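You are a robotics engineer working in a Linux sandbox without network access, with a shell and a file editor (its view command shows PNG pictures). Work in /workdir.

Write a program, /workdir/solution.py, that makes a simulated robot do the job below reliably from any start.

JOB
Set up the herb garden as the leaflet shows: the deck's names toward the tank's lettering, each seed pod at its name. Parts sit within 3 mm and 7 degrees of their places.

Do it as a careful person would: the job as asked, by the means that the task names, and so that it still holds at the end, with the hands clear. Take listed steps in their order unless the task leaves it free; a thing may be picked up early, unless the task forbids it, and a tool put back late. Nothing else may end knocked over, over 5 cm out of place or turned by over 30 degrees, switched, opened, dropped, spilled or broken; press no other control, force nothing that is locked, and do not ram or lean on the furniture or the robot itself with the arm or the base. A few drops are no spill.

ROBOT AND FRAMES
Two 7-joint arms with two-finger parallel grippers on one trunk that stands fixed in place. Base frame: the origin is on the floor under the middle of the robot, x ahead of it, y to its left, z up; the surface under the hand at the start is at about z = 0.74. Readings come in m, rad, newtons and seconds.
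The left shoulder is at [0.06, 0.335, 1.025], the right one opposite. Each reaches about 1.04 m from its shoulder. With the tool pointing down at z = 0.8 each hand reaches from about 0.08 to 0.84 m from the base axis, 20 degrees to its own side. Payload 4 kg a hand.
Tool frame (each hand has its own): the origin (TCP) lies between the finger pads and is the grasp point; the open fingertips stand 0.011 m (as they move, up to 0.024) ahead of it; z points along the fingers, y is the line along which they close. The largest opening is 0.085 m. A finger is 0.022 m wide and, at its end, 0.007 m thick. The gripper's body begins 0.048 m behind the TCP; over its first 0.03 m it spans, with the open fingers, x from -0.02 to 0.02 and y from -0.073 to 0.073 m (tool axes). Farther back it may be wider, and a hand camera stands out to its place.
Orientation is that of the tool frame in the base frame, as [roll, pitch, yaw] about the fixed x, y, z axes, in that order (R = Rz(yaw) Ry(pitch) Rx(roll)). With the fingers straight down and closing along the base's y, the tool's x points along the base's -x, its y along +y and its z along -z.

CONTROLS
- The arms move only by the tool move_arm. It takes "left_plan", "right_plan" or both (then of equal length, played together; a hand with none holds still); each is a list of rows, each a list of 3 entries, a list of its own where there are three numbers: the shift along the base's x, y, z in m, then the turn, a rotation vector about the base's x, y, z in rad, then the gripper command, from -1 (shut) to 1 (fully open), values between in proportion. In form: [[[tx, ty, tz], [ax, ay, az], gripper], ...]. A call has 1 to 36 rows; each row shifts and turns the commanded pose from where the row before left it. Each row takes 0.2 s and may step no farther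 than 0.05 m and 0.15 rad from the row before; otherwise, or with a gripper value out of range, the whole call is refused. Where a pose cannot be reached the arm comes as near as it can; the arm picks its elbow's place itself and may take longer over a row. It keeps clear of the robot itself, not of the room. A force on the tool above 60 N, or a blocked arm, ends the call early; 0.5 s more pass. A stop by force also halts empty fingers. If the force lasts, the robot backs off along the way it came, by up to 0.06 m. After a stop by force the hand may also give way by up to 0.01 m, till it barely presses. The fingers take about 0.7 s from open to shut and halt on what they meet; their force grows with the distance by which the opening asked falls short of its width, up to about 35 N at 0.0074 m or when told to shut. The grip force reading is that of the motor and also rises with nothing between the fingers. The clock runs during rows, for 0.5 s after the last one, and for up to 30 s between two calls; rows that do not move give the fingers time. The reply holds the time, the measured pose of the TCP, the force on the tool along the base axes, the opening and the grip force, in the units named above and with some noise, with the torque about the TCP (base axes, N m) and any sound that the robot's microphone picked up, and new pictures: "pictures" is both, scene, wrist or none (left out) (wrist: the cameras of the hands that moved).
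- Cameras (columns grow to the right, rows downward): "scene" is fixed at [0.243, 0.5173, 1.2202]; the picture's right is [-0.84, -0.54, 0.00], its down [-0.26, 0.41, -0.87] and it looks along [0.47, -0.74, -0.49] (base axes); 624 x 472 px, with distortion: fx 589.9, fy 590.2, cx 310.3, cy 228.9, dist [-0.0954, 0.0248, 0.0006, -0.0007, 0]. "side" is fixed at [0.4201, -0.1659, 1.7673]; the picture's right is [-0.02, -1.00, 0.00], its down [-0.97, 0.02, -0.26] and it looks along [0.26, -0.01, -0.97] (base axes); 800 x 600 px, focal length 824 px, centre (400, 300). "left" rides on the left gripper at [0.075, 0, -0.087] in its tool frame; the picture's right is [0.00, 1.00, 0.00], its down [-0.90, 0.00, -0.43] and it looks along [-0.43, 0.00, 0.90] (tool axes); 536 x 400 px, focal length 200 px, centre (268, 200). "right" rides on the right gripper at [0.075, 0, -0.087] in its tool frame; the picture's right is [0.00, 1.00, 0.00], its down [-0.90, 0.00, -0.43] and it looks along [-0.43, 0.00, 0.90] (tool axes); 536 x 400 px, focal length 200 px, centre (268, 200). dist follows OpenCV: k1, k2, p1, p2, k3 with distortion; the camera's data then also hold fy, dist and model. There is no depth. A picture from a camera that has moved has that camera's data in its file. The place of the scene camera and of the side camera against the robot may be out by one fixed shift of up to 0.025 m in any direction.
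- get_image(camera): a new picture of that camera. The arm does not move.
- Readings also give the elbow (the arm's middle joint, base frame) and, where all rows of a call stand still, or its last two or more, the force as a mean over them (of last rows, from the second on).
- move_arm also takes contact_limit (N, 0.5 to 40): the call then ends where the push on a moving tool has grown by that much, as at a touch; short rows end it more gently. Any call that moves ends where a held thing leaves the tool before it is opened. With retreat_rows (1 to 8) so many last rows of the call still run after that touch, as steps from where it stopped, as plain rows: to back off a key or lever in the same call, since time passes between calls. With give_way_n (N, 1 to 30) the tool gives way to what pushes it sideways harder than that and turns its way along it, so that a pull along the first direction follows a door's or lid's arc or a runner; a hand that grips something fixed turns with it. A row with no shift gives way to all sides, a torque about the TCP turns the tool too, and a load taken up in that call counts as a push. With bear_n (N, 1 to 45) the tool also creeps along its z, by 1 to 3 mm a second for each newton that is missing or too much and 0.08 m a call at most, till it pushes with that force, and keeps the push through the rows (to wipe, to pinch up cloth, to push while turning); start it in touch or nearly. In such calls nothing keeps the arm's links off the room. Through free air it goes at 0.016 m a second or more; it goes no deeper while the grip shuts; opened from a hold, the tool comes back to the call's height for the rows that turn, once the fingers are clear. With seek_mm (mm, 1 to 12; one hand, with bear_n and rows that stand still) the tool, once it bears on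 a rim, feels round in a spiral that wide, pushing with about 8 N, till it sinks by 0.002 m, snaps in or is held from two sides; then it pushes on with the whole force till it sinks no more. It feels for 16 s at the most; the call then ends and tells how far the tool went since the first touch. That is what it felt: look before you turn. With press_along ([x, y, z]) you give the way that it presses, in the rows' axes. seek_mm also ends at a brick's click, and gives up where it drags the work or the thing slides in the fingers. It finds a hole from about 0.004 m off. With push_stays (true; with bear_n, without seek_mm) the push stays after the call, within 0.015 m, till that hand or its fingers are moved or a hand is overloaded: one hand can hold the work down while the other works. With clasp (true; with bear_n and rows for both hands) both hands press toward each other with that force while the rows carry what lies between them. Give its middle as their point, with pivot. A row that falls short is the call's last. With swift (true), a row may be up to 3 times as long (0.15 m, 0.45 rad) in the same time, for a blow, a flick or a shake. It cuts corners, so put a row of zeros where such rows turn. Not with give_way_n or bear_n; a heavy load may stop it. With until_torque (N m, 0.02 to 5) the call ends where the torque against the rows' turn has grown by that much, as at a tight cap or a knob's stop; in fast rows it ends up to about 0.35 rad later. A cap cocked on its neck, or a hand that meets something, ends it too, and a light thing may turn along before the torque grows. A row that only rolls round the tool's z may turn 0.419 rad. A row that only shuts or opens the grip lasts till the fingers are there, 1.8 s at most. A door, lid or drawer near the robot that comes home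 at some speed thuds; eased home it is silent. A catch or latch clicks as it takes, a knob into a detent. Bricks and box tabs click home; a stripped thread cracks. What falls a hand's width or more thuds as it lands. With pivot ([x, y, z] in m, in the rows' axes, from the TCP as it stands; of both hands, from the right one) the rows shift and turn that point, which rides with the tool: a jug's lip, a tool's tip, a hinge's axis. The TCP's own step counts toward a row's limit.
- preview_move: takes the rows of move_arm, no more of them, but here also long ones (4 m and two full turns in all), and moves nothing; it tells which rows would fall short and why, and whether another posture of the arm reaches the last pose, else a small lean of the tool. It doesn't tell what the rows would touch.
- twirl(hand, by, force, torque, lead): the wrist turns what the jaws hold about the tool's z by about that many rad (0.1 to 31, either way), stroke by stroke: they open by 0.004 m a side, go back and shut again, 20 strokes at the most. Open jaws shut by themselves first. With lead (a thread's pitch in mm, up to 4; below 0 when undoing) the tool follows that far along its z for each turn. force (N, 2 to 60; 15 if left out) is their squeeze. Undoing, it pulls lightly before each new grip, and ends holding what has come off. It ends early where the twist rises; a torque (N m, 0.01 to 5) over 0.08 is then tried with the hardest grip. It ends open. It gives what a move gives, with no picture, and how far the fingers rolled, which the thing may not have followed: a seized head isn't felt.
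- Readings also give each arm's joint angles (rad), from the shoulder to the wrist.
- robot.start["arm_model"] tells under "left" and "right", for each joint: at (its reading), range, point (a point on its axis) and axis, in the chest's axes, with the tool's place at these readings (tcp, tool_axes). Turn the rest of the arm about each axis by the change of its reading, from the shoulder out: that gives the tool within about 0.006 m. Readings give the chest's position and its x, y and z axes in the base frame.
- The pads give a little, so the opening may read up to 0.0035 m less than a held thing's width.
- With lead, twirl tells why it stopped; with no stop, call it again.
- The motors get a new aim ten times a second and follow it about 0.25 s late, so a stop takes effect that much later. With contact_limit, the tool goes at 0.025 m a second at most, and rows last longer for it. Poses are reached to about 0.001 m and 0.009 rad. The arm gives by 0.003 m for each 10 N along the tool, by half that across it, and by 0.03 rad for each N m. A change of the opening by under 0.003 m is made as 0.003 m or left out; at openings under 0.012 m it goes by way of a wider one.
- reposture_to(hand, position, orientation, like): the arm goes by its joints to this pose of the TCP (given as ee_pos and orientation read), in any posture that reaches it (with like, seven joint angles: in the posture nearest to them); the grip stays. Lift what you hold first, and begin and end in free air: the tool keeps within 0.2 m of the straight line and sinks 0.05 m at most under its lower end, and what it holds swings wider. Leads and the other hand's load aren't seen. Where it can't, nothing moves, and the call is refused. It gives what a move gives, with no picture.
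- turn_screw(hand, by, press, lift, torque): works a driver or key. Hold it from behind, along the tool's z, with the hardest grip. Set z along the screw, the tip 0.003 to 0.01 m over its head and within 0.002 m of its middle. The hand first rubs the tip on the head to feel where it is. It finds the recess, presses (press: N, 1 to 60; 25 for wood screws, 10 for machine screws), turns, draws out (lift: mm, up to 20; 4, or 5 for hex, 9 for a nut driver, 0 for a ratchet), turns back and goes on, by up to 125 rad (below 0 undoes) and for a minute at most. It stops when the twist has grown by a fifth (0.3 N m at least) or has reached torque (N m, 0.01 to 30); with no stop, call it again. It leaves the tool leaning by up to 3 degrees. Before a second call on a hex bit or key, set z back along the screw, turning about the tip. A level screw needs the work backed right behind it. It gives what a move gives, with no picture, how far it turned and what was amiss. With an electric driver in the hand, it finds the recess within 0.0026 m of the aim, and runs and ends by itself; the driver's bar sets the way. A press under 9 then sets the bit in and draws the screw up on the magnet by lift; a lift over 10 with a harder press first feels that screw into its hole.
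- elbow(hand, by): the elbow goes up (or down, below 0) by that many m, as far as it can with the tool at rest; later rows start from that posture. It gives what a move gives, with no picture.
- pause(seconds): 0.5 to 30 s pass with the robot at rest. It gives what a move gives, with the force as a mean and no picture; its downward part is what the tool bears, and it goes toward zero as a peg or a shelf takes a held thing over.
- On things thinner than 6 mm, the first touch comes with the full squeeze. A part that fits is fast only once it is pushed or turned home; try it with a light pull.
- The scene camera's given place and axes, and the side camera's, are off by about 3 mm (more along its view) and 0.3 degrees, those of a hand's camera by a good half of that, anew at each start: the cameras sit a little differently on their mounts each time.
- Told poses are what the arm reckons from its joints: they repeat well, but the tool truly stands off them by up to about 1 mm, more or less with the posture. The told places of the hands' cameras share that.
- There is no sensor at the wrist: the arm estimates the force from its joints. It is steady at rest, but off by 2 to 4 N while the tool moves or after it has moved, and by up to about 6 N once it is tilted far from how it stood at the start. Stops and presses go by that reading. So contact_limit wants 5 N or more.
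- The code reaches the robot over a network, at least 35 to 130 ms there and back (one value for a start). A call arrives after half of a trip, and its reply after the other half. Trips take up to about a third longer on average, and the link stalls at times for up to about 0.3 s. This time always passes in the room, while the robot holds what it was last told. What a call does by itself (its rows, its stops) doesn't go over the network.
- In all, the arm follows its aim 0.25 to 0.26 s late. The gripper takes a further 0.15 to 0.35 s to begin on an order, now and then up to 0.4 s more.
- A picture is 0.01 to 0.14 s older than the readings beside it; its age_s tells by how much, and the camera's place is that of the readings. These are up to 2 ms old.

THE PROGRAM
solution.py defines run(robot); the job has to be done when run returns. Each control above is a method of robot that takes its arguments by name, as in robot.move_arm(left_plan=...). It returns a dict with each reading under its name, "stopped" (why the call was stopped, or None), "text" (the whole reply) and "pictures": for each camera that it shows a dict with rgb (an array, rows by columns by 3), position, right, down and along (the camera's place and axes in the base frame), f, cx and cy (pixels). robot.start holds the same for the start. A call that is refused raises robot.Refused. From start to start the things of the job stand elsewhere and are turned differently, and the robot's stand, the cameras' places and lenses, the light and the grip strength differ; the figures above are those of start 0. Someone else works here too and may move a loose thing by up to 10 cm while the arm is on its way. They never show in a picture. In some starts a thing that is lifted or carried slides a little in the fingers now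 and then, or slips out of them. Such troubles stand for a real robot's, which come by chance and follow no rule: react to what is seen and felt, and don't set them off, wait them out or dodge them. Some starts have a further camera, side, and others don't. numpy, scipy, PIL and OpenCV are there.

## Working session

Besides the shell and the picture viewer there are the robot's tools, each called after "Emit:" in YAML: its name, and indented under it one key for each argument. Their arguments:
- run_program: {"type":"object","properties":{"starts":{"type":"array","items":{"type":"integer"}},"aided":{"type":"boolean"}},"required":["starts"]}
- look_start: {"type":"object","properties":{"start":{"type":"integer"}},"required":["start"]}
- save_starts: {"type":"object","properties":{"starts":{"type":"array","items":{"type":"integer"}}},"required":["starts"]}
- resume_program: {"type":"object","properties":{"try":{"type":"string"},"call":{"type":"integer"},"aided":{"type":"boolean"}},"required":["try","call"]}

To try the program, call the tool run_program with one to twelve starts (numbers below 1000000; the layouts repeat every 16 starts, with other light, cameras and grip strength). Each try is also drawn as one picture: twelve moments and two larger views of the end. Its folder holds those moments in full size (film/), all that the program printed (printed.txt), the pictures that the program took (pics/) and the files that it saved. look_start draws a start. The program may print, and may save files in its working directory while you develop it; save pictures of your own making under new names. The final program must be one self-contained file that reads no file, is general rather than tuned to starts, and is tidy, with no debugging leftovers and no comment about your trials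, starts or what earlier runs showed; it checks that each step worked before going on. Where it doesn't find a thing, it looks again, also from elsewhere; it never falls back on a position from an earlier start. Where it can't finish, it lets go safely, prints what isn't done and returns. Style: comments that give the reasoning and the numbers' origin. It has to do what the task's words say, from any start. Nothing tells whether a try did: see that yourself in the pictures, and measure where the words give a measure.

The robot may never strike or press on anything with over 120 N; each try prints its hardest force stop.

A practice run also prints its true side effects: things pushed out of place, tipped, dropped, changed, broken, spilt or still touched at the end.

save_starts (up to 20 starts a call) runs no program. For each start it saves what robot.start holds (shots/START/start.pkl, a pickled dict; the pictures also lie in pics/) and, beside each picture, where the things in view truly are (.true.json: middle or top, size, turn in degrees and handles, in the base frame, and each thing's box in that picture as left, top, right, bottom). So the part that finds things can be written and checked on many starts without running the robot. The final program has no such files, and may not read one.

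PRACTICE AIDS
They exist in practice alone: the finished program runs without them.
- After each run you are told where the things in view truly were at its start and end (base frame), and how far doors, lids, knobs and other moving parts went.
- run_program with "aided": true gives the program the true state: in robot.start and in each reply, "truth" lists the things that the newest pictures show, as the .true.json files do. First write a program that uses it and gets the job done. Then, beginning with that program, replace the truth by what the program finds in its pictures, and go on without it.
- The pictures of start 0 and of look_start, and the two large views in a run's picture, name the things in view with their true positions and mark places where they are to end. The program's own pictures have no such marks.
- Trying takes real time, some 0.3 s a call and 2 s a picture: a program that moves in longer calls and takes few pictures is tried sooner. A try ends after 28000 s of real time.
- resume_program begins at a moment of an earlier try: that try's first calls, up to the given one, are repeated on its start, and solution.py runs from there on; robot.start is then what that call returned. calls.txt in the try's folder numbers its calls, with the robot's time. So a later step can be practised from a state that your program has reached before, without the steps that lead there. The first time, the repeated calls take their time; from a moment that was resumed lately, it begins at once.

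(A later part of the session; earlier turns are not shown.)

```bash
cd /workdir && cat src/10_geometry.py src/20_parts.py
```

```text
from contextlib import suppress
from dataclasses import dataclass, field

import cv2
import numpy as np
from scipy.optimize import linear_sum_assignment
from scipy.spatial.transform import Rotation

MM = 0.001
DEG = np.pi / 180
X, Y, Z = np.eye(3)
TABLE_Z = 0.74      # given with the job


# ---------------------------------------------------------------- poses (4 x 4 matrices)

def shift(*xyz):
    pose = np.eye(4)
    pose[:3, 3] = np.hstack(xyz)
    return pose


def turn(rotvec):
    pose = np.eye(4)
    pose[:3, :3] = Rotation.from_rotvec(rotvec).as_matrix()
    return pose


def inverse(pose):
    return np.linalg.inv(pose)


def apply(pose, points):
    return np.asarray(points) @ pose[:3, :3].T + pose[:3, 3]


def unit(vectors):
    return vectors / (np.linalg.norm(vectors, axis=-1, keepdims=True) + 1e-12)


def dot(a, b):
    return (a * b).sum(-1)


def rotation_between(a, b):
    """The rotation vector, in the base's axes, that takes pose a to pose b."""
    return Rotation.from_matrix(b[:3, :3] @ a[:3, :3].T).as_rotvec()


def angle_between(a, b):
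    return np.linalg.norm(rotation_between(a, b))


def heading(vector):
    return np.arctan2(vector[1], vector[0])


def wrap(angle):
    return (angle + np.pi) % (2 * np.pi) - np.pi


def ramp(value, low, high):
    """0 at low, 1 at high (either may be the larger), straight between."""
    return np.clip((value - low) / (high - low), 0, 1)


def tool_pose(position, azimuth, lean):
    """The fingers point down, leaning toward the camera's side; that side lies at this azimuth."""
    return shift(position) @ turn(azimuth * Z) @ turn(-lean * Y) @ turn(np.pi * X)


def azimuth_of(tool):
    return heading(tool[:3, 1]) + np.pi / 2


def lifted(pose, height):
    return shift(height * Z) @ pose


# ---------------------------------------------------------------- shapes

@dataclass
class Edges:
    """Sample points on edges: place, tangent, normals of the two faces there, and the paint."""
    point: np.ndarray
    tangent: np.ndarray
    face: np.ndarray
    other: np.ndarray
    paint: str


def line_edges(start, end, face, other, paint, step=3 * MM):
    start, end = np.array(start, float), np.array(end, float)
    count = int(np.clip(np.linalg.norm(end - start) / step, 2, 40))
    points = start + ((np.arange(count) + 0.5) / count)[:, None] * (end - start)
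    return Edges(points, *(np.tile(v, (count, 1)) for v in (unit(end - start), face, other)), paint)


def circle_edges(centre, radius, face, outward, paint, count=36):
    angle = (np.arange(count) + 0.5) * 2 * np.pi / count
    radial = np.stack([np.cos(angle), np.sin(angle), 0 * angle], 1)
    return Edges(np.array(centre) + radius * radial, np.cross(Z, radial), np.tile(face, (count, 1)),
                 outward * radial, paint)


def join(edges):
    return Edges(*(np.vstack([getattr(e, name) for e in edges])
                   for name in ("point", "tangent", "face", "other")), edges[0].paint)


def patch(centre, size, paint, axes=(X, Y)):
    """The border of a painted rectangle (mm) that spans the two axes."""
    centre, one, two = np.array(centre) * MM, axes[0] * size[0] * MM / 2, axes[1] * size[1] * MM / 2
    return join([line_edges(centre + sign * a - b, centre + sign * a + b, np.cross(*axes), sign * unit(a), paint)
                 for a, b in ((one, two), (two, one)) for sign in (-1, 1)])


def disc(centre, diameter, paint, outward=1):
    """The border of a painted upward disc (mm); with outward -1, of a hole in the paint."""
    return circle_edges(np.array(centre) * MM, diameter * MM / 2, Z, outward, paint)


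def facing_away(edges, eye):
    """Of a convex solid's edges, those on its outline from this eye, with their outward directions."""
    sight = edges.point - eye
    keep = dot(edges.face, sight) * dot(edges.other, sight) < 0
    outward = unit(np.cross(edges.tangent[keep], sight[keep]))
    return edges.point[keep], outward * np.sign(dot(outward, (edges.face + edges.other)[keep]))[:, None]


class Box:
    """A block (mm), its edges rounded by fillet. With corner, its upright edges are too round to use."""

    def __init__(self, length, width, zs, paint=None, at=(0, 0), fillet=0, corner=0):
        self.centre = np.array([*at, np.mean(zs)]) * MM
        self.half = np.array([length, width, zs[1] - zs[0]]) * MM / 2
        self.paint, self.fillet = paint, fillet * MM
        core = self.half - self.fillet
        ends = core - corner * MM
        self.edges = join([line_edges(self.centre + core * (s * a + t * b) - ends * c,
                                      self.centre + core * (s * a + t * b) + ends * c, s * a, t * b, paint)
                           for a, b, c in ((Y, Z, X), (Z, X, Y), (X, Y, Z))[:2 if corner else 3]
                           for s in (-1, 1) for t in (-1, 1)])

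    def outline(self, eye):
        points, outward = facing_away(self.edges, eye)
        return points + self.fillet * outward, outward

    def span(self, eye, sight):
        sight = np.where(np.abs(sight) < 1e-9, 1e-9, sight)
        one, two = (self.centre - self.half - eye) / sight, (self.centre + self.half - eye) / sight
        return np.minimum(one, two).max(1), np.maximum(one, two).min(1)

    def entry(self, eye, sight):
        """For rays eye + t * sight: the t at which each enters the solid, inf where it misses."""
        near, far = self.span(eye, sight)
        return np.where((near < far) & (far > 0), near, np.inf)

    def overshoot(self, points):
        return np.abs(points - self.centre) - self.half

    def distance(self, points):
        """Signed distance from points to the surface."""
        over = self.overshoot(points)
        return np.linalg.norm(np.maximum(over, 0), axis=-1) + np.minimum(over.max(-1), 0)


class Lathe(Box):
    """A convex solid turned about z from (diameter, z) pairs in mm; as an obstacle, a cylinder."""

    def __init__(self, profile, paint=None):
        widest = max(diameter for diameter, _ in profile)
        super().__init__(widest, widest, (profile[0][1], profile[-1][1]), paint)
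        self.rings = np.array(profile) * [MM / 2, MM]
        self.slopes = unit(np.diff(self.rings, axis=0)[:, ::-1] * [1, -1])     # normals as (radial, z)
        normals = [(0, -1), *self.slopes, (0, 1)]
        rims = [circle_edges(z * Z, radius, Z, 1, paint) for radius, z in self.rings]
        for rim, below, above in zip(rims, normals, normals[1:]):
            rim.face, rim.other = (n[0] * rim.other + n[1] * Z for n in (below, above))
        self.edges = join(rims)

    def outline(self, eye):
        points, outward = facing_away(self.edges, eye)
        for low, high, (out, up) in zip(self.rings, self.rings[1:], self.slopes):
            cosine = (out * low[0] - up * (eye[2] - low[1])) / (out * np.hypot(*eye[:2]) + 1e-9)
            for side in (-1, 1) if abs(cosine) < 1 else ():
                angle = heading(eye) + side * np.arccos(cosine)
                radial = np.array([np.cos(angle), np.sin(angle), 0])
                limb = line_edges(low[0] * radial + low[1] * Z, high[0] * radial + high[1] * Z,
                                  out * radial + up * Z, Z, self.paint)
                points, outward = np.vstack([points, limb.point]), np.vstack([outward, limb.face])
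        return points, outward

    def span(self, eye, sight):
        near, far = super().span(eye, sight)
        a, b = dot(sight[:, :2], sight[:, :2]) + 1e-12, sight[:, :2] @ eye[:2]
        square = b * b - a * (eye[:2] @ eye[:2] - self.half[0] ** 2)
        root = np.sqrt(np.maximum(square, 0))
        return np.maximum(near, (-b - root) / a), np.where(square > 0, np.minimum(far, (-b + root) / a), -np.inf)

    def overshoot(self, points):
        return np.stack([np.linalg.norm(points[..., :2], axis=-1) - self.half[0],
                         np.abs(points[..., 2] - self.centre[2]) - self.half[2]], -1)


@dataclass
class Shape:
    paint: str                                      # of the body as a whole
    solids: list                                    # these hide things and are obstacles
    marks: list = field(default_factory=list)       # crisp borders, used where they face up
    hulls: list = field(default_factory=list)       # outlines of hollow bodies


    def __post_init__(self):
        signs = np.array([(x, y, z) for x in (-1, 1) for y in (-1, 1) for z in (-1, 1)])
        self.corners = np.vstack([solid.centre + signs * solid.half for solid in self.solids])

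# ---------------------------------------------------------------- the kit
# Sizes in mm, measured in close pictures of the parts. Each part's origin is the middle of its
# foot as it stands in the finished garden; x runs to the right as one reads the tank's lettering,
# y to the back, z up.

HERBS = {"basil": "green", "dill": "yellow", "chive": "purple", "thyme": "orange"}
HOLES = [(x, 6) for x in (-98, -40, 40, 98)]
BARS = [(x, -24) for x, _ in HOLES]     # a bar in the herb's colour goes with each name on the deck
SOCKET = (0, 69.2)
PLATE = 11      # the deck's top face
SIDES = (-1, 1)

SHAPES = {
    "tank": Shape("white", [Box(270, 110, (0, 4)), Box(32, 24, (0, 60), "white", SOCKET),
                   *(Box(270, 3, (0, 60), None, (0, side * 53.5)) for side in SIDES),
                   *(Box(3, 110, (0, 60), None, (side * 133.5, 0)) for side in SIDES),
                   *(Box(46.8, 2.4, (4, 11.5), "darker", (0, side * 17.2)) for side in SIDES),
                   *(Box(2.4, 36.8, (4, 11.5), "darker", (side * 22.2, 0)) for side in SIDES)],
                  [patch((*SOCKET, 58.5), (22, 14), "darker")], [Box(270, 110, (0, 60), "white", corner=7)]),
    "pump": Shape("black", [Box(39.7, 30, (0, 34), "black", fillet=4), Lathe([(12, 34), (12, 45)], "blue")]),
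    "deck": Shape("slate", [Box(270, 110, (7, PLATE), "slate"), Box(262, 102, (0, 7)), Box(12, 40, (PLATE, 29))],
                  [join([patch((*bar, PLATE), (46.5, 8.5), "vivid") for bar in BARS]),
                   join([disc((*hole, PLATE), 31.2, "slate", -1) for hole in HOLES])]),
    "basket": Shape("white", [Lathe([(37.4, 28), (37.4, 38.2)]), Lathe([(25.5, 0), (29, 4), (29, 28)])],
                    [disc((0, 0, 38.2), 37.4, "paler"), disc((0, 0, 35.5), 24.3, "darker")]),
    **{herb: Shape(colour, [Lathe([(23, 29.7), (23, 47.8)], colour), Lathe([(18.3, 0), (20.8, 3), (20.8, 29.7)], "darker")])
       for herb, colour in HERBS.items()},
    "dome": Shape("glass", [Lathe([(44, 0), (44, 28)]), Lathe([(16, 28), (16, 37)])], [disc((0, 0, 28), 44, "paler")]),
    "post": Shape("metal", [Box(22, 14, (0, 160))],      # its sides mirror the table, so the upper face is used
                  [patch((0, 7 * side, 80), (160, 21.5), "metal", (Z, side * X)) for side in SIDES]
                  + [patch((11 * side, 0, 80), (13.5, 160), "metal", (side * Y, Z)) for side in SIDES]),
    "hood": Shape("white", [Box(200.7, 54.3, (0, 16), "white", (0, -63), fillet=5), Box(24, 26, (0, 15), "white", (0, -24)),
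                   Box(32, 23.7, (0, 27.5), "white")],
                  [join([patch((10 * k, -63, 16), (2.6, 30), "darker") for k in range(-7, 8)])]),
    "leaflet": Shape("white", [Box(420, 2, (0, 50)), Box(420, 2, (50, 297))]),     # A3; only an obstacle
}
KIT = {"tank": 1, "deck": 1, "hood": 1, "post": 1, "pump": 1, "basket": 4, "dome": 4, **dict.fromkeys(HERBS, 1)}
ROUND = ("basket", "dome", *HERBS)


def symmetries(kind):
    """The turns that leave a part looking the same; a round one is taken in steps of 15 degrees."""
    count = 24 if kind in ROUND else 2 if kind in ("pump", "post") else 1
    turns = [turn(2 * np.pi * k / count * Z) for k in range(count)]
    end_over_end = shift(2 * SHAPES[kind].solids[0].centre) @ turn(np.pi * X)
    return turns + [end_over_end @ one for one in turns if kind == "post"]


def nearest_like(kind, target, pose):
    """Of the poses that look the same as the target, the one nearest to the given pose."""
    if kind in ROUND:
        return target @ turn(heading(target[:3, :3].T @ pose[:3, 0]) * Z)
    return min((target @ one for one in symmetries(kind)), key=lambda twin: angle_between(twin, pose))


@dataclass(eq=False)
class Part:
    kind: str
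    pose: np.ndarray

    @property
    def shape(self):
        return SHAPES[self.kind]

    @property
    def middle(self):
        return apply(self.pose, self.shape.corners).mean(0)

    @property
    def top(self):
        return apply(self.pose, self.shape.corners)[:, 2].max()

    @property
    def bottom(self):
        return min(apply(self.pose, solid.edges.point)[:, 2].min() - solid.fillet for solid in self.shape.solids)


# ---------------------------------------------------------------- the gripper
# A two-finger linkage gripper. The outer figures are those given with the job; the links were
# matched to the hand cameras' pictures.

OPEN = 0.085


def tip_reach(gap):
    """How far the fingertips stand ahead of the TCP: they swing on a 57.5 mm link."""
    return np.sqrt(0.0575 ** 2 - (gap / 2 - 0.0057) ** 2) - 0.033


def gripper_blocks(gap):
    """The gripper as convex blocks in the tool frame, each a list of its corners."""
    y, tip = gap / 2 / MM, tip_reach(gap) / MM
    # Each block is an outline in (y, z), mm, drawn out to a half width along x.
    halves = [(11, [(y, tip), (y + 7, tip), (y + 12, tip - 38), (y, tip - 38)]),
              (19.5, [(y + 2, tip - 41), (y + 8, tip - 38), (y + 14, tip - 44), (20, -81), (7, -75)]),
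              (13.5, [(y + 7, tip - 39), (y + 29, tip - 46), (y + 32, tip - 52), (y + 7, tip - 52)]),
              (13.5, [(y + 32, tip - 50), (y + 20, tip - 50), (25, -85), (57 + 0.27 * y, -68 - 0.5 * y)]),
              (30, [(0, -61), (17, -61), (38, -90), (0, -90)]),
              (38, [(0, -80), (22, -80), (38, -142), (0, -142)])]
    return [np.array([(sx * width, side * py, pz) for sx in (-1, 1) for py, pz in outline]) * MM
            for width, outline in halves for side in SIDES]
```

```bash
cd /workdir && cat src/30_vision.py src/40_search.py
```

```text
# ---------------------------------------------------------------- pictures

# A hand camera in its tool's frame, as the pictures' data give it; its axes are right, down, along.
CAMERA = shift(0.075, 0, -0.0875) @ turn(-25.48 * DEG * Y) @ turn(np.pi / 2 * Z)
TABLE_LIGHT = 100       # pictures are scaled so that the table has this grey value
CELL = 3 * MM           # the part of the table that is searched, as a grid
FIELD = np.stack(np.meshgrid(np.arange(0.38, 1.0, CELL), np.arange(-0.82, 0.46, CELL), 0, indexing="ij"), -1)[:, :, 0]


class View:
    """One picture of a hand camera, with soft maps that tell how well each pixel fits each paint."""

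    def __init__(self, picture, gap, mount=np.eye(4), gains=np.ones(3)):
        # The common ceiling keeps overexposed white from taking on a tint.
        self.rgb = np.minimum(picture["rgb"] * gains, 255 * gains.min()).astype(np.float32)
        axes = np.array([picture[k] for k in ("right", "down", "along")])
        told = shift(picture["position"]) @ turn(Rotation.from_matrix(axes.T).as_rotvec())
        self.tool, self.gap = told @ inverse(CAMERA), gap
        self.remount(mount)
        self.focal = picture["f"]
        self.centre = np.array([picture["cx"], picture["cy"]]) - 0.5    # pixel i spans i to i + 1
        self.free = self.past_gripper()
        self.measure_colours()

    def remount(self, mount):
        camera = self.tool @ CAMERA @ mount
        self.eye, self.axes = camera[:3, 3], camera[:3, :3].T

    def project(self, points):
        local = (np.asarray(points) - self.eye) @ self.axes.T
        return self.centre + self.focal * local[..., :2] / np.maximum(local[..., 2:], 0.005)

    def sight(self, pixels):
        flat = (np.asarray(pixels, float) - self.centre) / self.focal
        return flat @ self.axes[:2] + self.axes[2]

    def on_level(self, pixels, height):
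        sight = self.sight(pixels)
        return self.eye + sight * (height - self.eye[2]) / np.minimum(sight[..., 2:], -1e-3)

    def past_gripper(self):
        hidden = np.zeros(self.rgb.shape[:2], np.uint8)
        for block in gripper_blocks(self.gap):
            corners = np.round(self.project(apply(self.tool, block))).astype(np.int32)
            cv2.fillConvexPoly(hidden, cv2.convexHull(corners), 1)
        return 1 - cv2.dilate(hidden, np.ones((3, 3), np.uint8)).astype(np.float32)

    def measure_colours(self):
        rgb = cv2.GaussianBlur(self.rgb, (0, 0), 0.7)
        red, green, blue = cv2.split(rgb)
        total = red + green + blue + 30     # the 30 calms the hue of dark, grainy pixels
        self.warm, self.green = (red - blue) / total, (2 * green - red - blue) / total
        self.light = rgb.mean(2) / TABLE_LIGHT
        self.maps = {}

    def balance(self):
        """From a view of the whole table: the gains that make white neutral and the table TABLE_LIGHT."""
        pixels = self.project(FIELD + TABLE_Z * Z)
        colours = self.sample(cv2.blur(self.rgb, (3, 3)), pixels)[self.sample(self.free, pixels) > 0.99]
        table, colours = np.median(colours.mean(1)), colours[colours.max(1) < 245]
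        white = np.median(colours[colours.min(1) >= np.percentile(colours.min(1), 96)], axis=0)
        return white.mean() / white * TABLE_LIGHT / table

    def paint(self, name):
        if name not in self.maps:
            self.maps[name] = PAINTS[name](self.warm, self.green, self.light).astype(np.float32)
        return self.maps[name]

    @staticmethod
    def sample(image, pixels):
        flat = np.asarray(pixels, np.float32).reshape(len(pixels), -1, 2)
        values = cv2.remap(image, flat, None, cv2.INTER_LINEAR, borderMode=cv2.BORDER_CONSTANT)
        return values.reshape(np.shape(pixels)[:-1] + image.shape[2:])


def band(value, a, b, c, d):
    return np.minimum(ramp(value, a, b), ramp(value, d, c))


# By warmth, greenness and light. In balanced pictures the wooden top reads about (0.14, 0.01, 1),
# white (0, 0, 1.9), a dome (-0.06, 0.02, 1.6), the deck (-0.08, -0.02, 0.7), the pump (-0.08, -0.03, 0.3).
PAINTS = {
    "white": lambda w, g, l: band(w, -0.16, -0.08, 0.03, 0.11) * band(g, -0.2, -0.1, 0.1, 0.2) * ramp(l, 0.3, 0.8),
    "glass": lambda w, g, l: band(w, -0.25, -0.18, -0.02, 0.10) * band(g, -0.15, -0.05, 0.12, 0.22) * ramp(l, 0.3, 0.7),
    "metal": lambda w, g, l: ramp(w, 0.12, 0.03) * band(g, -0.2, -0.1, 0.1, 0.2),
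    "slate": lambda w, g, l: ramp(w, 0.08, -0.02) * band(g, -0.2, -0.1, 0.1, 0.2) * band(l, 0.08, 0.2, 1.05, 1.4),
    "black": lambda w, g, l: ramp(l, 0.85, 0.25) * ramp(w, 0.16, 0.04) * band(g, -0.3, -0.15, 0.15, 0.3),
    "darker": lambda w, g, l: -np.log(l + 0.1),
    "paler": lambda w, g, l: 0.6 * ramp(w, 0.14, 0.02) + 0.8 * np.log(l + 0.1),
    "vivid": lambda w, g, l: ramp(np.hypot(w + 0.05, g), 0.12, 0.35),
    "blue": lambda w, g, l: ramp(w * np.minimum(l, 1.2), -0.04, -0.14) * ramp(g, -0.35, -0.2),
    "green": lambda w, g, l: ramp(g, 0.12, 0.33) * ramp(w, 0.2, 0.1),
    "yellow": lambda w, g, l: ramp(g, 0.09, 0.2) * ramp(w, 0.12, 0.25),
    "purple": lambda w, g, l: ramp(g, -0.1, -0.28) * ramp(w, 0.15, 0.0),
    "orange": lambda w, g, l: ramp(w, 0.25, 0.39) * ramp(g, 0.12, 0.02),
}


# ---------------------------------------------------------------- fitting a shape to its edges

CHANCE, FOUND, CERTAIN = 0.35, 0.5, 0.8     # shares of a part's edges that are in place


def first_hit(parts, eye, sight):
    """For rays eye + t * sight: the t at which each meets one of the parts."""
    nearest = np.full(len(sight), np.inf)
    for part in parts:
        back = inverse(part.pose)
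        local_eye, local_sight = apply(back, eye), sight @ back[:3, :3].T
        for solid in part.shape.solids:
            nearest = np.minimum(nearest, solid.entry(local_eye, local_sight))
    return nearest


def visible_edges(shape, pose, view, others=()):
    """The shape's edges that should show in this view, as (paint, points, outward directions)."""
    eye = apply(inverse(pose), view.eye)
    marks = [mark for mark in shape.marks if mark.face[0] @ pose[2, :3] > 0.75]
    plain = None if marks else "any" if shape.paint == "metal" else shape.paint     # metal mirrors any colour
    paints = {solid: solid.paint or plain for solid in shape.solids + shape.hulls}
    groups = []
    for solid, paint in paints.items():
        if paint:
            points, outward = solid.outline(eye)
            # An edge shows if the ray just outside it passes the same paint and all that is nearer.
            sight, keep = points + MM * outward - eye, np.ones(len(points), bool)
            for other in paints:
                if other is not solid and (other in shape.solids or paints[other] == paint):
                    keep &= other.entry(eye, sight) > (1e9 if paints[other] == paint else 1)
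            groups.append((paint, points[keep], outward[keep]))
    for mark in marks:
        sight = mark.point - eye
        keep = dot(mark.face, unit(sight)) < -0.2
        for solid in shape.solids:
            keep &= solid.entry(eye, sight) > 1 - 6 * MM / np.linalg.norm(sight, axis=1)    # some lie sunken
        outward = unit(np.cross(mark.tangent, sight))
        outward *= np.sign(dot(outward, mark.other))[:, None]
        groups.append((mark.paint, mark.point[keep], outward[keep]))
    for paint, points, outward in groups:
        if len(points):
            points, outward = apply(pose, points), outward @ pose[:3, :3].T
            keep = view.sample(view.free, view.project(points)) > 0.99
            keep &= first_hit(others, view.eye, points + 0.7 * MM * outward - view.eye) > 0.985
            if keep.any():
                yield paint, points[keep], outward[keep]


def find_edges(view, paint, points, outward, reach):
    """Searches across each expected edge, up to reach pixels, for a step out of the paint.

    The paint picks the edge; the plain colour gradient, which has no bias, places it.
    Returns the offsets along the picture's normals, those normals and a strength from 0 to 1.
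    """
    pixels = view.project(points)
    normal = unit(outward @ view.axes[:2].T)
    steps = np.arange(-reach - 2, reach + 2.1, 0.5)
    line = pixels[:, None] + steps[:, None] * normal[:, None]
    beside = (normal[:, ::-1] * [1, -1])[:, None]
    colour = sum(view.sample(view.rgb, line + k * beside) for k in (-0.8, 0, 0.8)) / 3
    inside = view.sample(view.paint(paint), line) if paint != "any" else np.tile(-steps, (len(line), 1))
    slope = np.linalg.norm(colour[:, 2:] - colour[:, :-2], axis=2)
    slope = (slope[:, :-2] + 2 * slope[:, 1:-1] + slope[:, 2:]) / 4      # now at steps[2:-2]
    before, here, after = slope[:, 1:-3], slope[:, 2:-2], slope[:, 3:-1]    # at steps[4:-4]
    drop = (inside[:, :-8] + inside[:, 1:-7] - inside[:, 7:-1] - inside[:, 8:]) / 2
    strength = ramp(drop, 0.05, 0.45) * ramp(here, 4, 20) * ((here >= before) & (here > after))
    strength *= view.sample(view.free, line[:, 4:-4]) > 0.99
    best = np.argmax(strength * np.sqrt(here) * np.exp(-0.5 * (steps[4:-4] / reach) ** 2), axis=1)
    rows = np.arange(len(points))
    a, b, c = before[rows, best], here[rows, best], after[rows, best]
    offset = steps[4:-4][best] + 0.25 * np.clip((a - c) / np.minimum(a - 2 * b + c, -1e-6), -1, 1)
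    return offset, normal, strength[rows, best]


def edge_equations(shape, pose, view, others, reach, pivot):
    """A row for each expected edge point: how its pixel offset changes as the shape shifts and turns
    about the pivot (six numbers), the offset found, the edge's strength and its say in the match."""
    table = [np.zeros((0, 9))]
    for paint, points, outward in visible_edges(shape, pose, view, others):
        offset, normal, strength = find_edges(view, paint, points, outward, reach)
        sight = points - view.eye
        depth = (sight @ view.axes[2])[:, None]
        across = normal @ view.axes[:2]
        pull = (across - dot(across, sight)[:, None] / depth * view.axes[2]) * view.focal / depth
        # Short sides and small features tell one turn from another, so they get nearly the say of long ones.
        sides = np.argmax(np.hstack([outward @ pose[:3, :3], -outward @ pose[:3, :3]]), axis=1)
        say = 1 / (np.bincount(sides)[sides] + 8)
        table.append(np.column_stack([pull, np.cross(points - pivot, pull), offset, strength, say]))
    return np.vstack(table)


def solve(table, stiffness, moved, reach):
    """Least squares that lets go of stray edges. Returns the step and the share of edges that agree."""
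    rows, (offsets, strengths, say) = table[:, :-3], table[:, -3:].T
    step = np.zeros(len(moved))
    for scale in (reach, reach / 2, reach / 3, reach / 4):
        weights = strengths / (1 + ((offsets - rows @ step) / scale) ** 2) ** 2
        step = np.linalg.solve(rows.T @ (rows * weights[:, None]) + stiffness,
                               rows.T @ (weights * offsets) - stiffness @ moved)
    agreement = ramp(strengths, 0.05, 0.4) * ramp(np.abs(offsets - rows @ step), 1.6, 0.8)
    return step, float(say @ agreement / (say.sum() + 1e-9))


def nudged(pose, step, pivot):
    return shift(pivot + step[:3]) @ turn(step[3:]) @ shift(-pivot) @ pose


@dataclass
class Fit:
    pose: np.ndarray
    match: float        # the share of the expected edge points that were found in place
    count: float        # how many edge points were expected in a view

    @property
    def score(self):
        """The match, but a few points prove nothing."""
        return self.match * ramp(self.count, 8, 24)

    @property
    def refuted(self):
        return bool(self.count > 24 and self.match < CHANCE)


def fit(shape, pose, views, slack, others=(), reaches=(6, 4, 3, 2, 2), axes=np.eye(3), hinge=None):
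    """Moves a pose till the shape's edges lie on those in the pictures.

    slack tells how far the pose may be off: three shifts and three turns, along the given axes and
    about the hinge, a point on the shape. reaches are the search widths of the rounds, in pixels.
    """
    frame = np.kron(np.eye(2), axes)
    stiffness = frame @ np.diag(1 / np.square(slack)) @ frame.T
    moved = np.zeros(6)
    for reach in reaches:
        pivot = apply(pose, shape.solids[0].centre if hinge is None else hinge)
        table = np.vstack([edge_equations(shape, pose, view, others, reach, pivot) for view in views])
        step, match = solve(table, stiffness, moved, reach)
        moved += step
        pose = nudged(pose, step, pivot)
    return Fit(pose, match, len(table) / len(views))


def standing(distance, angle):
    """The slack of a thing that stands on a level surface of known height."""
    return np.array([distance, distance, 0.01 * MM, 0.01 * DEG, 0.01 * DEG, angle])


def afloat(distance, angle):
    return np.repeat([distance, angle], 3)


def fit_mount(part, views, others):
    """Finds how a hand camera truly sits, from pictures of one standing part from several sides."""
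    stiffness = np.diag(1 / np.square([*standing(10 * MM, 3 * DEG), *[2 * MM] * 3, *[0.3 * DEG] * 3]))
    pose, mount, moved = part.pose, np.eye(4), np.zeros(12)
    for reach in (8, 6, 4, 3, 2, 2):
        tables = []
        for view in views:
            view.remount(mount)
            table = edge_equations(part.shape, pose, view, others, reach, pose[:3, 3])
            # Moving the camera one way does what moving the part the other way would.
            pull, torque = table[:, :3], table[:, 3:6] + np.cross(pose[:3, 3] - view.eye, table[:, :3])
            tables.append(np.hstack([table[:, :6], -pull @ view.axes.T, -torque @ view.axes.T, table[:, 6:]]))
        step, match = solve(np.vstack(tables), stiffness, moved, reach)
        moved += step
        pose, mount = nudged(pose, step[:6], pose[:3, 3]), mount @ shift(step[6:9]) @ turn(step[9:])
    return mount, Fit(pose, match, np.mean([len(table) for table in tables]))


# ---------------------------------------------------------------- finding parts

# The ways in which a part can lie on a flat surface, as turns in degrees; the usual one first.
# A basket on its side rests on its flange and its foot, so it is 9 degrees from level.
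ATTITUDES = {"post": [90 * X, 90 * Y], "pump": [0 * X, 90 * X, 90 * Y], "basket": [0 * X, 81 * X, 180 * X],
             **dict.fromkeys(("dome", *HERBS), [0 * X, 90 * X, 180 * X]), "leaflet": [-29 * X]}


def resting(kind, level):
    """The poses of a part that lies on a surface, with the middle of its first solid over the origin."""
    parts = [Part(kind, turn(attitude * DEG)) for attitude in ATTITUDES.get(kind, [0 * X])]
    return [shift(-apply(part.pose, part.shape.solids[0].centre)[:2], level - part.bottom) @ part.pose
            for part in parts]


def plan_view(views, paint, height):
    """A paint map of the table as from straight above, true for things at this height."""
    total, weight = 0, 1e-3
    for view in views:
        points = FIELD + height * Z
        pixels = view.project(points)
        sight = unit(points - view.eye)
        # Steep rays count most: they show little of a thing's sides.
        share = view.sample(view.free, pixels) * ramp(-sight[..., 2], 0.5, 1) ** 3
        total, weight = total + share * view.sample(view.paint(paint), pixels), weight + share
    return (total / weight).astype(np.float32)


def stamp(kind, pose):
    """A filter that answers 1 where the part's footprint is full of paint and its surroundings bare."""
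    solids = SHAPES[kind].solids[:1] if kind in (*HERBS, "leaflet") else SHAPES[kind].solids
    half = int(np.abs(apply(pose, SHAPES[kind].corners)[:, :2]).max() / CELL) + 5
    inside = np.zeros((2 * half + 1, 2 * half + 1), np.uint8)
    for solid in solids:
        cells = np.round((apply(pose, solid.edges.point)[:, 1::-1] / CELL + half) * 16).astype(np.int32)
        cv2.fillConvexPoly(inside, cv2.convexHull(cells), 1, shift=4)
    square = np.ones((3, 3), np.uint8)
    around = cv2.dilate(inside, square, iterations=4) - cv2.dilate(inside, square)
    if kind == "basket" and abs(pose[2, 2]) > 0.9:      # its bore is dark
        cv2.circle(inside, (half, half), round(12 * MM / CELL), 0, -1)
        cv2.circle(around, (half, half), round(9 * MM / CELL), 2, -1)
    return (inside / inside.sum() - around / around.sum()).astype(np.float32)


def guesses(kind, rest, views, taken, most):
    """The places where the plan view looks most like the part, each as a list of the likeliest turns."""
    shape = SHAPES[kind]
    body = (shape.hulls + shape.solids)[0]
    top = apply(rest, body.edges.point)[:, 2].max()
    paint = plan_view(views, shape.paint, 0.7 * top + 0.3 * apply(rest, body.centre)[2])
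    round_from_above = kind in ROUND and abs(rest[2, 2]) > 0.9
    peaks = []
    for yaw in np.arange(0, 360, 360 if round_from_above else 7.5) * DEG:
        score = cv2.filter2D(paint, -1, stamp(kind, turn(yaw * Z) @ rest), borderType=cv2.BORDER_CONSTANT)
        cells = np.argwhere((score > 0.15) & (score >= cv2.dilate(score, np.ones((7, 7), np.uint8))))
        peaks += [(score[i, j], FIELD[i, j], yaw) for i, j in cells]
    places = []
    for _, spot, yaw in sorted(peaks, key=lambda peak: -peak[0]):
        near = [turns for centre, turns in places if np.linalg.norm(centre - spot) < 0.02]
        if near and len(near[0]) < 4 or not near and len(places) < most:
            guess = Part(kind, shift(spot) @ turn(yaw * Z) @ rest)
            if near and not any(alike(guess, other) for other in near[0]):
                near[0].append(guess)
            elif not near and not any(overlap(guess, other) for other in taken):
                places.append((spot, [guess]))
    return [turns for _, turns in places]


def overlap(part, other):
    local = apply(inverse(other.pose), part.middle)
    if other.kind == "leaflet":     # the parts printed on it mustn't pass for real ones
        return local[1] > -40 * MM and abs(local[0]) < 0.25
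    return any(solid.distance(local) < 2 * MM for solid in other.shape.solids)


def alike(part, other):
    return angle_between(part.pose, nearest_like(part.kind, other.pose, part.pose)) < 20 * DEG


def worth(view, part):
    """A view is good if it shows all of the part, from near and from steeply above."""
    sight = part.middle - view.eye
    shown = view.sample(view.free, view.project(apply(part.pose, part.shape.corners))).mean()
    return shown * ramp(-unit(sight)[2], 0.3, 1) / np.linalg.norm(sight)


def best_views(part, views):
    return sorted(views, key=lambda view: -worth(view, part))[:3]


def find(kind, rests, views, taken):
    """The best fit of a part of this kind that isn't one of the taken; a later rest has to fit clearly better."""
    best = Fit(np.eye(4), 0, 0)
    for rest in rests:
        to_beat = best.score + 0.1
        for turns in guesses(kind, rest, views, taken, 8):
            for guess in turns:
                found = fit(guess.shape, guess.pose, best_views(guess, views), standing(10 * MM, 10 * DEG), taken,
                            (9, 7, 5, 4, 3, 2, 2))
                if found.score > to_beat and not any(overlap(Part(kind, found.pose), other) for other in taken):
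                    best, to_beat = found, found.score
            if best.score > CERTAIN:
                return best
    return best
```

```bash
cd /workdir && cat src/50_arm.py src/60_plan.py
```

```text
# ---------------------------------------------------------------- one arm

ROW_SHIFT, ROW_TURN = 0.04, 0.14    # a little under what a row may step
TOUCH = 8       # N; the force reading wanders by 2 to 4 N while the tool moves
WRIST_BACK, ARM_LENGTH = 0.31, 0.715    # from the arm model; stretched out, the arm is 0.735 long


class Setback(Exception):
    """Something went otherwise than planned, and the step has to be begun anew."""


def travel_level(parts, point, hanging=0.0):
    """The TCP's height at which the fingers, and what hangs from them, pass over all round a point.

    No loose part is over 60 mm high. Hand and load reach out 0.2 m, and waypoints lie 0.15 m apart.
    """
    tops = [part.top for part in parts if part.kind != "leaflet"        # that stands behind all the rest
            and np.linalg.norm((part.middle - point)[:2]) < 0.35]
    return max([TABLE_Z + 60 * MM] + tops) + max(hanging, tip_reach(0)) + 25 * MM


def raised(tool, parts, hanging=0.0):
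    return lifted(tool, max(0, travel_level(parts, tool[:3, 3], hanging) - tool[2, 3]))


class Arm:
    """Rows add up on the commanded pose, not on the measured one, so that pose is kept as aim."""

    def __init__(self, robot, name):
        self.robot, self.name = robot, name
        self.side = 1 if name == "left" else -1
        self.shoulder = np.add(robot.start["chest position"], robot.start["arm_model"][name]["point"][1])
        self.read(robot.start)
        self.aim, self.opening = self.pose, OPEN
        self.held_gap = None        # the opening on the part in the hand
        self.mount = np.eye(4)      # how the camera's true place differs from the told one
        self.gains = View(robot.start["pictures"][name], self.gap).balance()

    def read(self, reply):
        angles = Rotation.from_euler("xyz", reply[f"{self.name}_orientation"])
        self.pose = shift(reply[f"{self.name}_ee_pos"]) @ turn(angles.as_rotvec())
        self.gap = reply[f"{self.name}_finger_gap"]
        self.force = np.array(reply[f"{self.name}_wrist_force"])
        self.reply = reply

    def row(self, step=np.zeros(3), rotvec=np.zeros(3)):
        return [step.tolist(), rotvec.tolist(), float(np.clip(2 * self.opening / OPEN - 1, -1, 1))]

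    def rows(self, poses, most_shift, most_turn=ROW_TURN):
        rows = []
        for start, end in zip([self.aim, *poses], poses):
            step, rotvec = end[:3, 3] - start[:3, 3], rotation_between(start, end)
            count = int(max(np.linalg.norm(step) / most_shift, np.linalg.norm(rotvec) / most_turn)) + 1
            rows += [self.row(step / count, rotvec / count)] * count
        return rows

    def play(self, rows, **options):
        """Runs rows. Tells whether they all ran; if not, the robot goes on from where it stands."""
        for first in range(0, len(rows), 36):
            try:
                self.read(self.robot.move_arm(**{f"{self.name}_plan": rows[first:first + 36]}, **options))
            except self.robot.Refused as refusal:
                self.aim = self.pose
                raise Setback(refusal)
            stopped = self.reply["stopped"] or "short" in self.reply["text"]
            if stopped:
                self.aim = self.pose
            if self.held_gap and self.gap < self.held_gap - 1.2 * MM:
                self.held_gap = None
                raise Setback("it left the fingers")
            if stopped:
                return False
        return True

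    def move(self, *poses, step=ROW_SHIFT):
        rows, self.aim = self.rows(poses, step), poses[-1]
        if not self.play(rows):
            raise Setback(f"the {self.name} arm didn't get where it was sent")

    def feel(self, pose, step):
        """Moves down till the tool is there or touches something. Tells whether it got there.

        The joints' friction can pass for a touch, but only a true one comes again at the same height.
        """
        touched = np.inf
        while True:
            rows, self.aim = self.rows([pose], step), pose
            if self.play(rows, contact_limit=TOUCH) or self.pose[2, 3] < pose[2, 3] + 4 * MM:
                return True
            if self.pose[2, 3] > touched - 1.5 * MM:
                return False
            touched = self.pose[2, 3]
            self.move(lifted(self.aim, 5 * MM))

    def rise(self, parts, hanging=0.0):
        self.move(raised(self.aim, parts, hanging), step=20 * MM)

    def settle(self, pose, within=0.3 * MM):
        """The joints stick by about a millimetre, so the aim is moved till the reading is right."""
        for _ in range(5):
            miss, skew = pose[:3, 3] - self.pose[:3, 3], rotation_between(self.pose, pose)
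            if np.linalg.norm(miss * [1, 1, 0.3]) < within and np.linalg.norm(skew) < 12 * within:
                break
            at = self.aim[:3, 3]
            self.move(shift(at + 0.7 * miss) @ turn(0.7 * skew) @ shift(-at) @ self.aim)

    def set_opening(self, opening):
        self.opening, self.held_gap = opening, None
        self.play([self.row()])

    def look(self):
        self.play([self.row()], pictures="wrist")
        return View(self.reply["pictures"][self.name], self.gap, self.mount, self.gains)

    def twist(self, pose):
        """How far the wrist is wound from the middle of its range; its stops are at 175 degrees.

        In the middle the camera faces away from the shoulder, and 15 degrees inward (joint readings).
        """
        return wrap(azimuth_of(pose) - heading(pose[:3, 3] - self.shoulder) + self.side * 15 * DEG)

    def stretch(self, pose):
        return np.linalg.norm(apply(pose, -WRIST_BACK * Z) - self.shoulder)

    def within_reach(self, pose):
        """The pose, drawn level toward the shoulder as far as the arm's length asks."""
        out = apply(pose, -WRIST_BACK * Z) - self.shoulder
        excess = np.linalg.norm(out[:2]) - np.sqrt(ARM_LENGTH ** 2 - out[2] ** 2)
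        return shift(-max(0, excess) * unit(out[:2]), 0) @ pose

    def route(self, start, end, parts, hanging=0.0):
        """Up, across and down, as waypoints; the wrist turns the way that keeps it off its stops."""
        first, last = (raised(pose, parts, hanging) for pose in (start, end))
        here, there = first[:3, 3], last[:3, 3]
        swing = (self.twist(end) - self.twist(start)
                 + wrap(heading(there - self.shoulder) - heading(here - self.shoulder)))
        tilt = rotation_between(start, turn(-swing * Z) @ end)
        count = int(max(abs(swing) / (35 * DEG), np.linalg.norm(there - here) / 0.15)) + 1
        across = [shift(here + share * (there - here)) @ turn(share * swing * Z) @ turn(share * tilt)
                  @ shift(-here) @ first for share in np.arange(1, count) / count]
        return [first, *(self.within_reach(raised(pose, parts, hanging)) for pose in across), last, end]

    def can_follow(self, poses):
        try:
            reply = self.robot.preview_move(**{f"{self.name}_plan": self.rows(poses, 0.3, 1.2)})
        except self.robot.Refused:
            return False
        if "would fall short" in reply["text"]: note(reply["text"][:200])  #dev
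        return "would fall short" not in reply["text"]


# ---------------------------------------------------------------- choosing a grip

@dataclass
class Handling:
    floor: float        # the fingertips stay above this height on the part (mm), clear of what surrounds its seat
    widths: dict        # the camera's azimuth on the part (degrees) -> the width between the pads (mm)
    depth: float        # how far it sinks from the rim of its seat till it is home (mm)
    squeeze: float = 85     # how much less than the width the jaws are asked for (mm); 85 is all they have


HANDLING = {
    "pump": Handling(13, {0: 30, 90: 40}, 8),
    "deck": Handling(13, {90: 12, -90: 12}, 7),
    "basket": Handling(27, {0: 37}, 28),
    **{herb: Handling(33, {0: 23}, 34) for herb in HERBS},
    "dome": Handling(12, {0: 44}, 10, 3),       # a full grip flattens it, and it won't go over the basket
    "post": Handling(120, {90: 22, 0: 14}, 35),
    "hood": Handling(5, {90: 32, -90: 32}, 24),
}
PLAY = 6 * MM       # each open pad passes the part at this distance
MOST_LEAN = 56 * DEG


def gripper_points(gap):
    """Points all over the gripper and its camera, in the tool frame."""
    camera = apply(CAMERA, [(x, y, z) for x in (-0.022, 0.022) for y in (-0.022, 0.022) for z in (-0.025, 0.003)])
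    points = [a + share * (b - a) for block in gripper_blocks(gap) + [camera]
              for i, a in enumerate(block) for b in block[:i] for share in np.linspace(0, 1, 7)]
    _, first = np.unique(np.round(np.array(points) / (4 * MM)), axis=0, return_index=True)
    return np.vstack([np.array(points)[first], *gripper_blocks(gap)[:2]])


def lowest(tool, gap):
    return min(apply(tool, block)[:, 2].min() for block in gripper_blocks(gap))


def crowding(points, parts):
    """A cost that grows as the points come near the parts; infinite within a millimetre."""
    cost = 0
    for part in parts:
        local = apply(inverse(part.pose), points)
        for solid in part.shape.solids:
            if solid.distance(local.mean(0)) < 0.17:    # no point is farther from their middle
                distance = solid.distance(local).min() - (part.kind == "leaflet") * 8 * MM      # roughly placed
                cost += np.exp(-distance / (3 * MM)) if distance > MM else np.inf
    return 6 * cost


def grips(kind):
    """The tool poses, in the part's frame, at which it can be held, each with the width there.

    A part is stood up by taking it with the tool leaning one way and putting it down leaning the
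    other; a lean of 135 degrees takes one that is upside down.
    """
    for azimuth, width in HANDLING[kind].widths.items():
        for lean in sorted({side * lean for side in SIDES for lean in (0, 6, 12, 18, 24, 30, 38, 45, 52, 60, 135)}):
            pad, upright = (tool_pose(0 * Z, azimuth * DEG, angle * DEG) @ shift((10 * MM - tip_reach(width * MM)) * Z)
                            for angle in (lean, min(abs(lean), 180 - abs(lean))))
            yield lifted(pad, HANDLING[kind].floor * MM - lowest(upright, width * MM)), width * MM


def strain(arm, tool, level):
    """A cost for how awkward a pose, and the spot above it at travel level, are for the arm."""
    stretch = max(arm.stretch(tool), arm.stretch(lifted(tool, max(0, level - tool[2, 3]))))
    lean = np.arccos(np.clip(-tool[2, 2], -1, 1))
    if stretch > ARM_LENGTH or lean > MOST_LEAN or abs(arm.twist(tool)) > 168 * DEG:
        return np.inf
    return (0.4 * (lean / (20 * DEG)) ** 2 + ramp(stretch, ARM_LENGTH - 0.03, ARM_LENGTH) ** 2
            + 2 * ramp(abs(arm.twist(tool)), 120 * DEG, 168 * DEG) ** 2)


@dataclass
class Plan:
    cost: float
    arm: Arm
    width: float
    start: np.ndarray   # the part's poses, each the twin by symmetry that goes with the grip
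    goal: np.ndarray
    grip: np.ndarray    # the tool's pose on the part

    @property
    def pick(self):
        return self.start @ self.grip

    @property
    def put(self):
        return self.goal @ self.grip

    @property
    def hanging(self):
        return self.grip[2, 3]

    def is_like(self, other):
        return self.arm is other.arm and max(angle_between(self.pick, other.pick),
                                             angle_between(self.put, other.put)) < 20 * DEG


def plans(arms, part, target, parts):
    """All ways to take a part and set it down at the target, the best first."""
    others = [other for other in parts if other is not part]
    turns, bottom, found, bodies = symmetries(part.kind), part.bottom, [], {}
    for arm in arms:
        for grip, width in grips(part.kind):
            if width not in bodies:
                bodies[width] = np.vstack([gripper_points(width + 2 * PLAY), *gripper_blocks(width + 2 * MM)[:2]])
            level, put_level = (travel_level(others, spot, grip[2, 3]) for spot in (part.middle, target[:3, 3]))
            puts = {}
            for one in turns:
                pick = part.pose @ one @ grip
                if abs(pick[2, 1]) > 0.15 or strain(arm, pick, level) == np.inf:    # the jaws have to close level
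                    continue
                pick = lifted(pick, max(0, bottom + 2 * MM - lowest(pick, width)))
                cost = strain(arm, pick, level) + crowding(apply(pick, bodies[width]), others)
                cost += 0.1 * abs(arm.twist(pick) - arm.twist(arm.aim))
                if cost == np.inf:
                    continue
                held = inverse(part.pose @ one) @ pick
                key = tuple(np.round(held[:3, 3] / MM))
                if key not in puts:
                    puts[key] = []
                    for goal in (target @ other for other in turns if other[2, 2] > 0):
                        put = goal @ held
                        put_cost = strain(arm, put, put_level)
                        if put_cost < np.inf and lowest(put, width) > TABLE_Z + MM:
                            put_cost += crowding(apply(lifted(put, 4 * MM), bodies[width]), others)
                            puts[key] += [(put_cost, put, goal)] * bool(put_cost < np.inf)
                found += [Plan(cost + put_cost + 0.2 * abs(arm.twist(put) - arm.twist(pick)),
                               arm, width, part.pose @ one, goal, held) for put_cost, put, goal in puts[key]]
    return sorted(found, key=lambda plan: plan.cost)


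def stopovers(part, parts):
    """Poses for a part on free spots of the table in easy reach, the usual attitude and near spots first."""
    others = [other for other in parts if other is not part]
    spots = sorted((np.array([x, y, 0]) for x in (0.50, 0.57) for y in np.arange(-0.45, 0.3, 0.07)),
                   key=lambda spot: np.linalg.norm(spot - part.middle))
    outline = np.vstack([solid.edges.point for solid in part.shape.solids])
    for rest in resting(part.kind, TABLE_Z)[:2]:
        yaws = [0] if part.kind in ROUND and rest[2, 2] > 0.9 else range(0, 360, 60)
        poses = [shift(spot) @ turn(yaw * DEG * Z) @ rest for spot in spots for yaw in yaws
                 if np.linalg.norm((spot - part.middle)[:2]) > 0.06]
        yield from [pose for pose in poses if crowding(apply(pose, outline), others) < 0.001][:12]     # 26 mm clear


def viewpoints(arm, point, parts):
    """Three tool poses from which the camera sees a point from well apart."""
    level, body, options = travel_level(parts, point), gripper_points(OPEN), []
    ray = unit(CAMERA[:3, 2] - 0.25 * CAMERA[:3, 1])        # passes well clear of the fingertips
    for azimuth in np.arange(0, 360, 30) * DEG:
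        for lean in np.array([-12, 10, 35]) * DEG:
            tool = tool_pose(point, azimuth, lean) @ shift(-CAMERA[:3, 3])
            sight = tool[:3, :3] @ ray
            tool = shift(-sight * max(0.2, (level - tool[2, 3]) / -sight[2])) @ tool
            cost = 0.3 * strain(arm, tool, level) + crowding(apply(tool, body), parts)
            if cost < np.inf and np.hypot(*tool[:2, 3]) > 0.35:
                options.append((cost, sight, tool))
    chosen = []
    for _ in options[:3]:
        chosen.append(min(options, key=lambda option: option[0] - 4 * min(
            [1] + [np.linalg.norm(option[1] - sight) for _, sight, _ in chosen])))
    return sorted((tool for _, _, tool in chosen), key=arm.twist)
```

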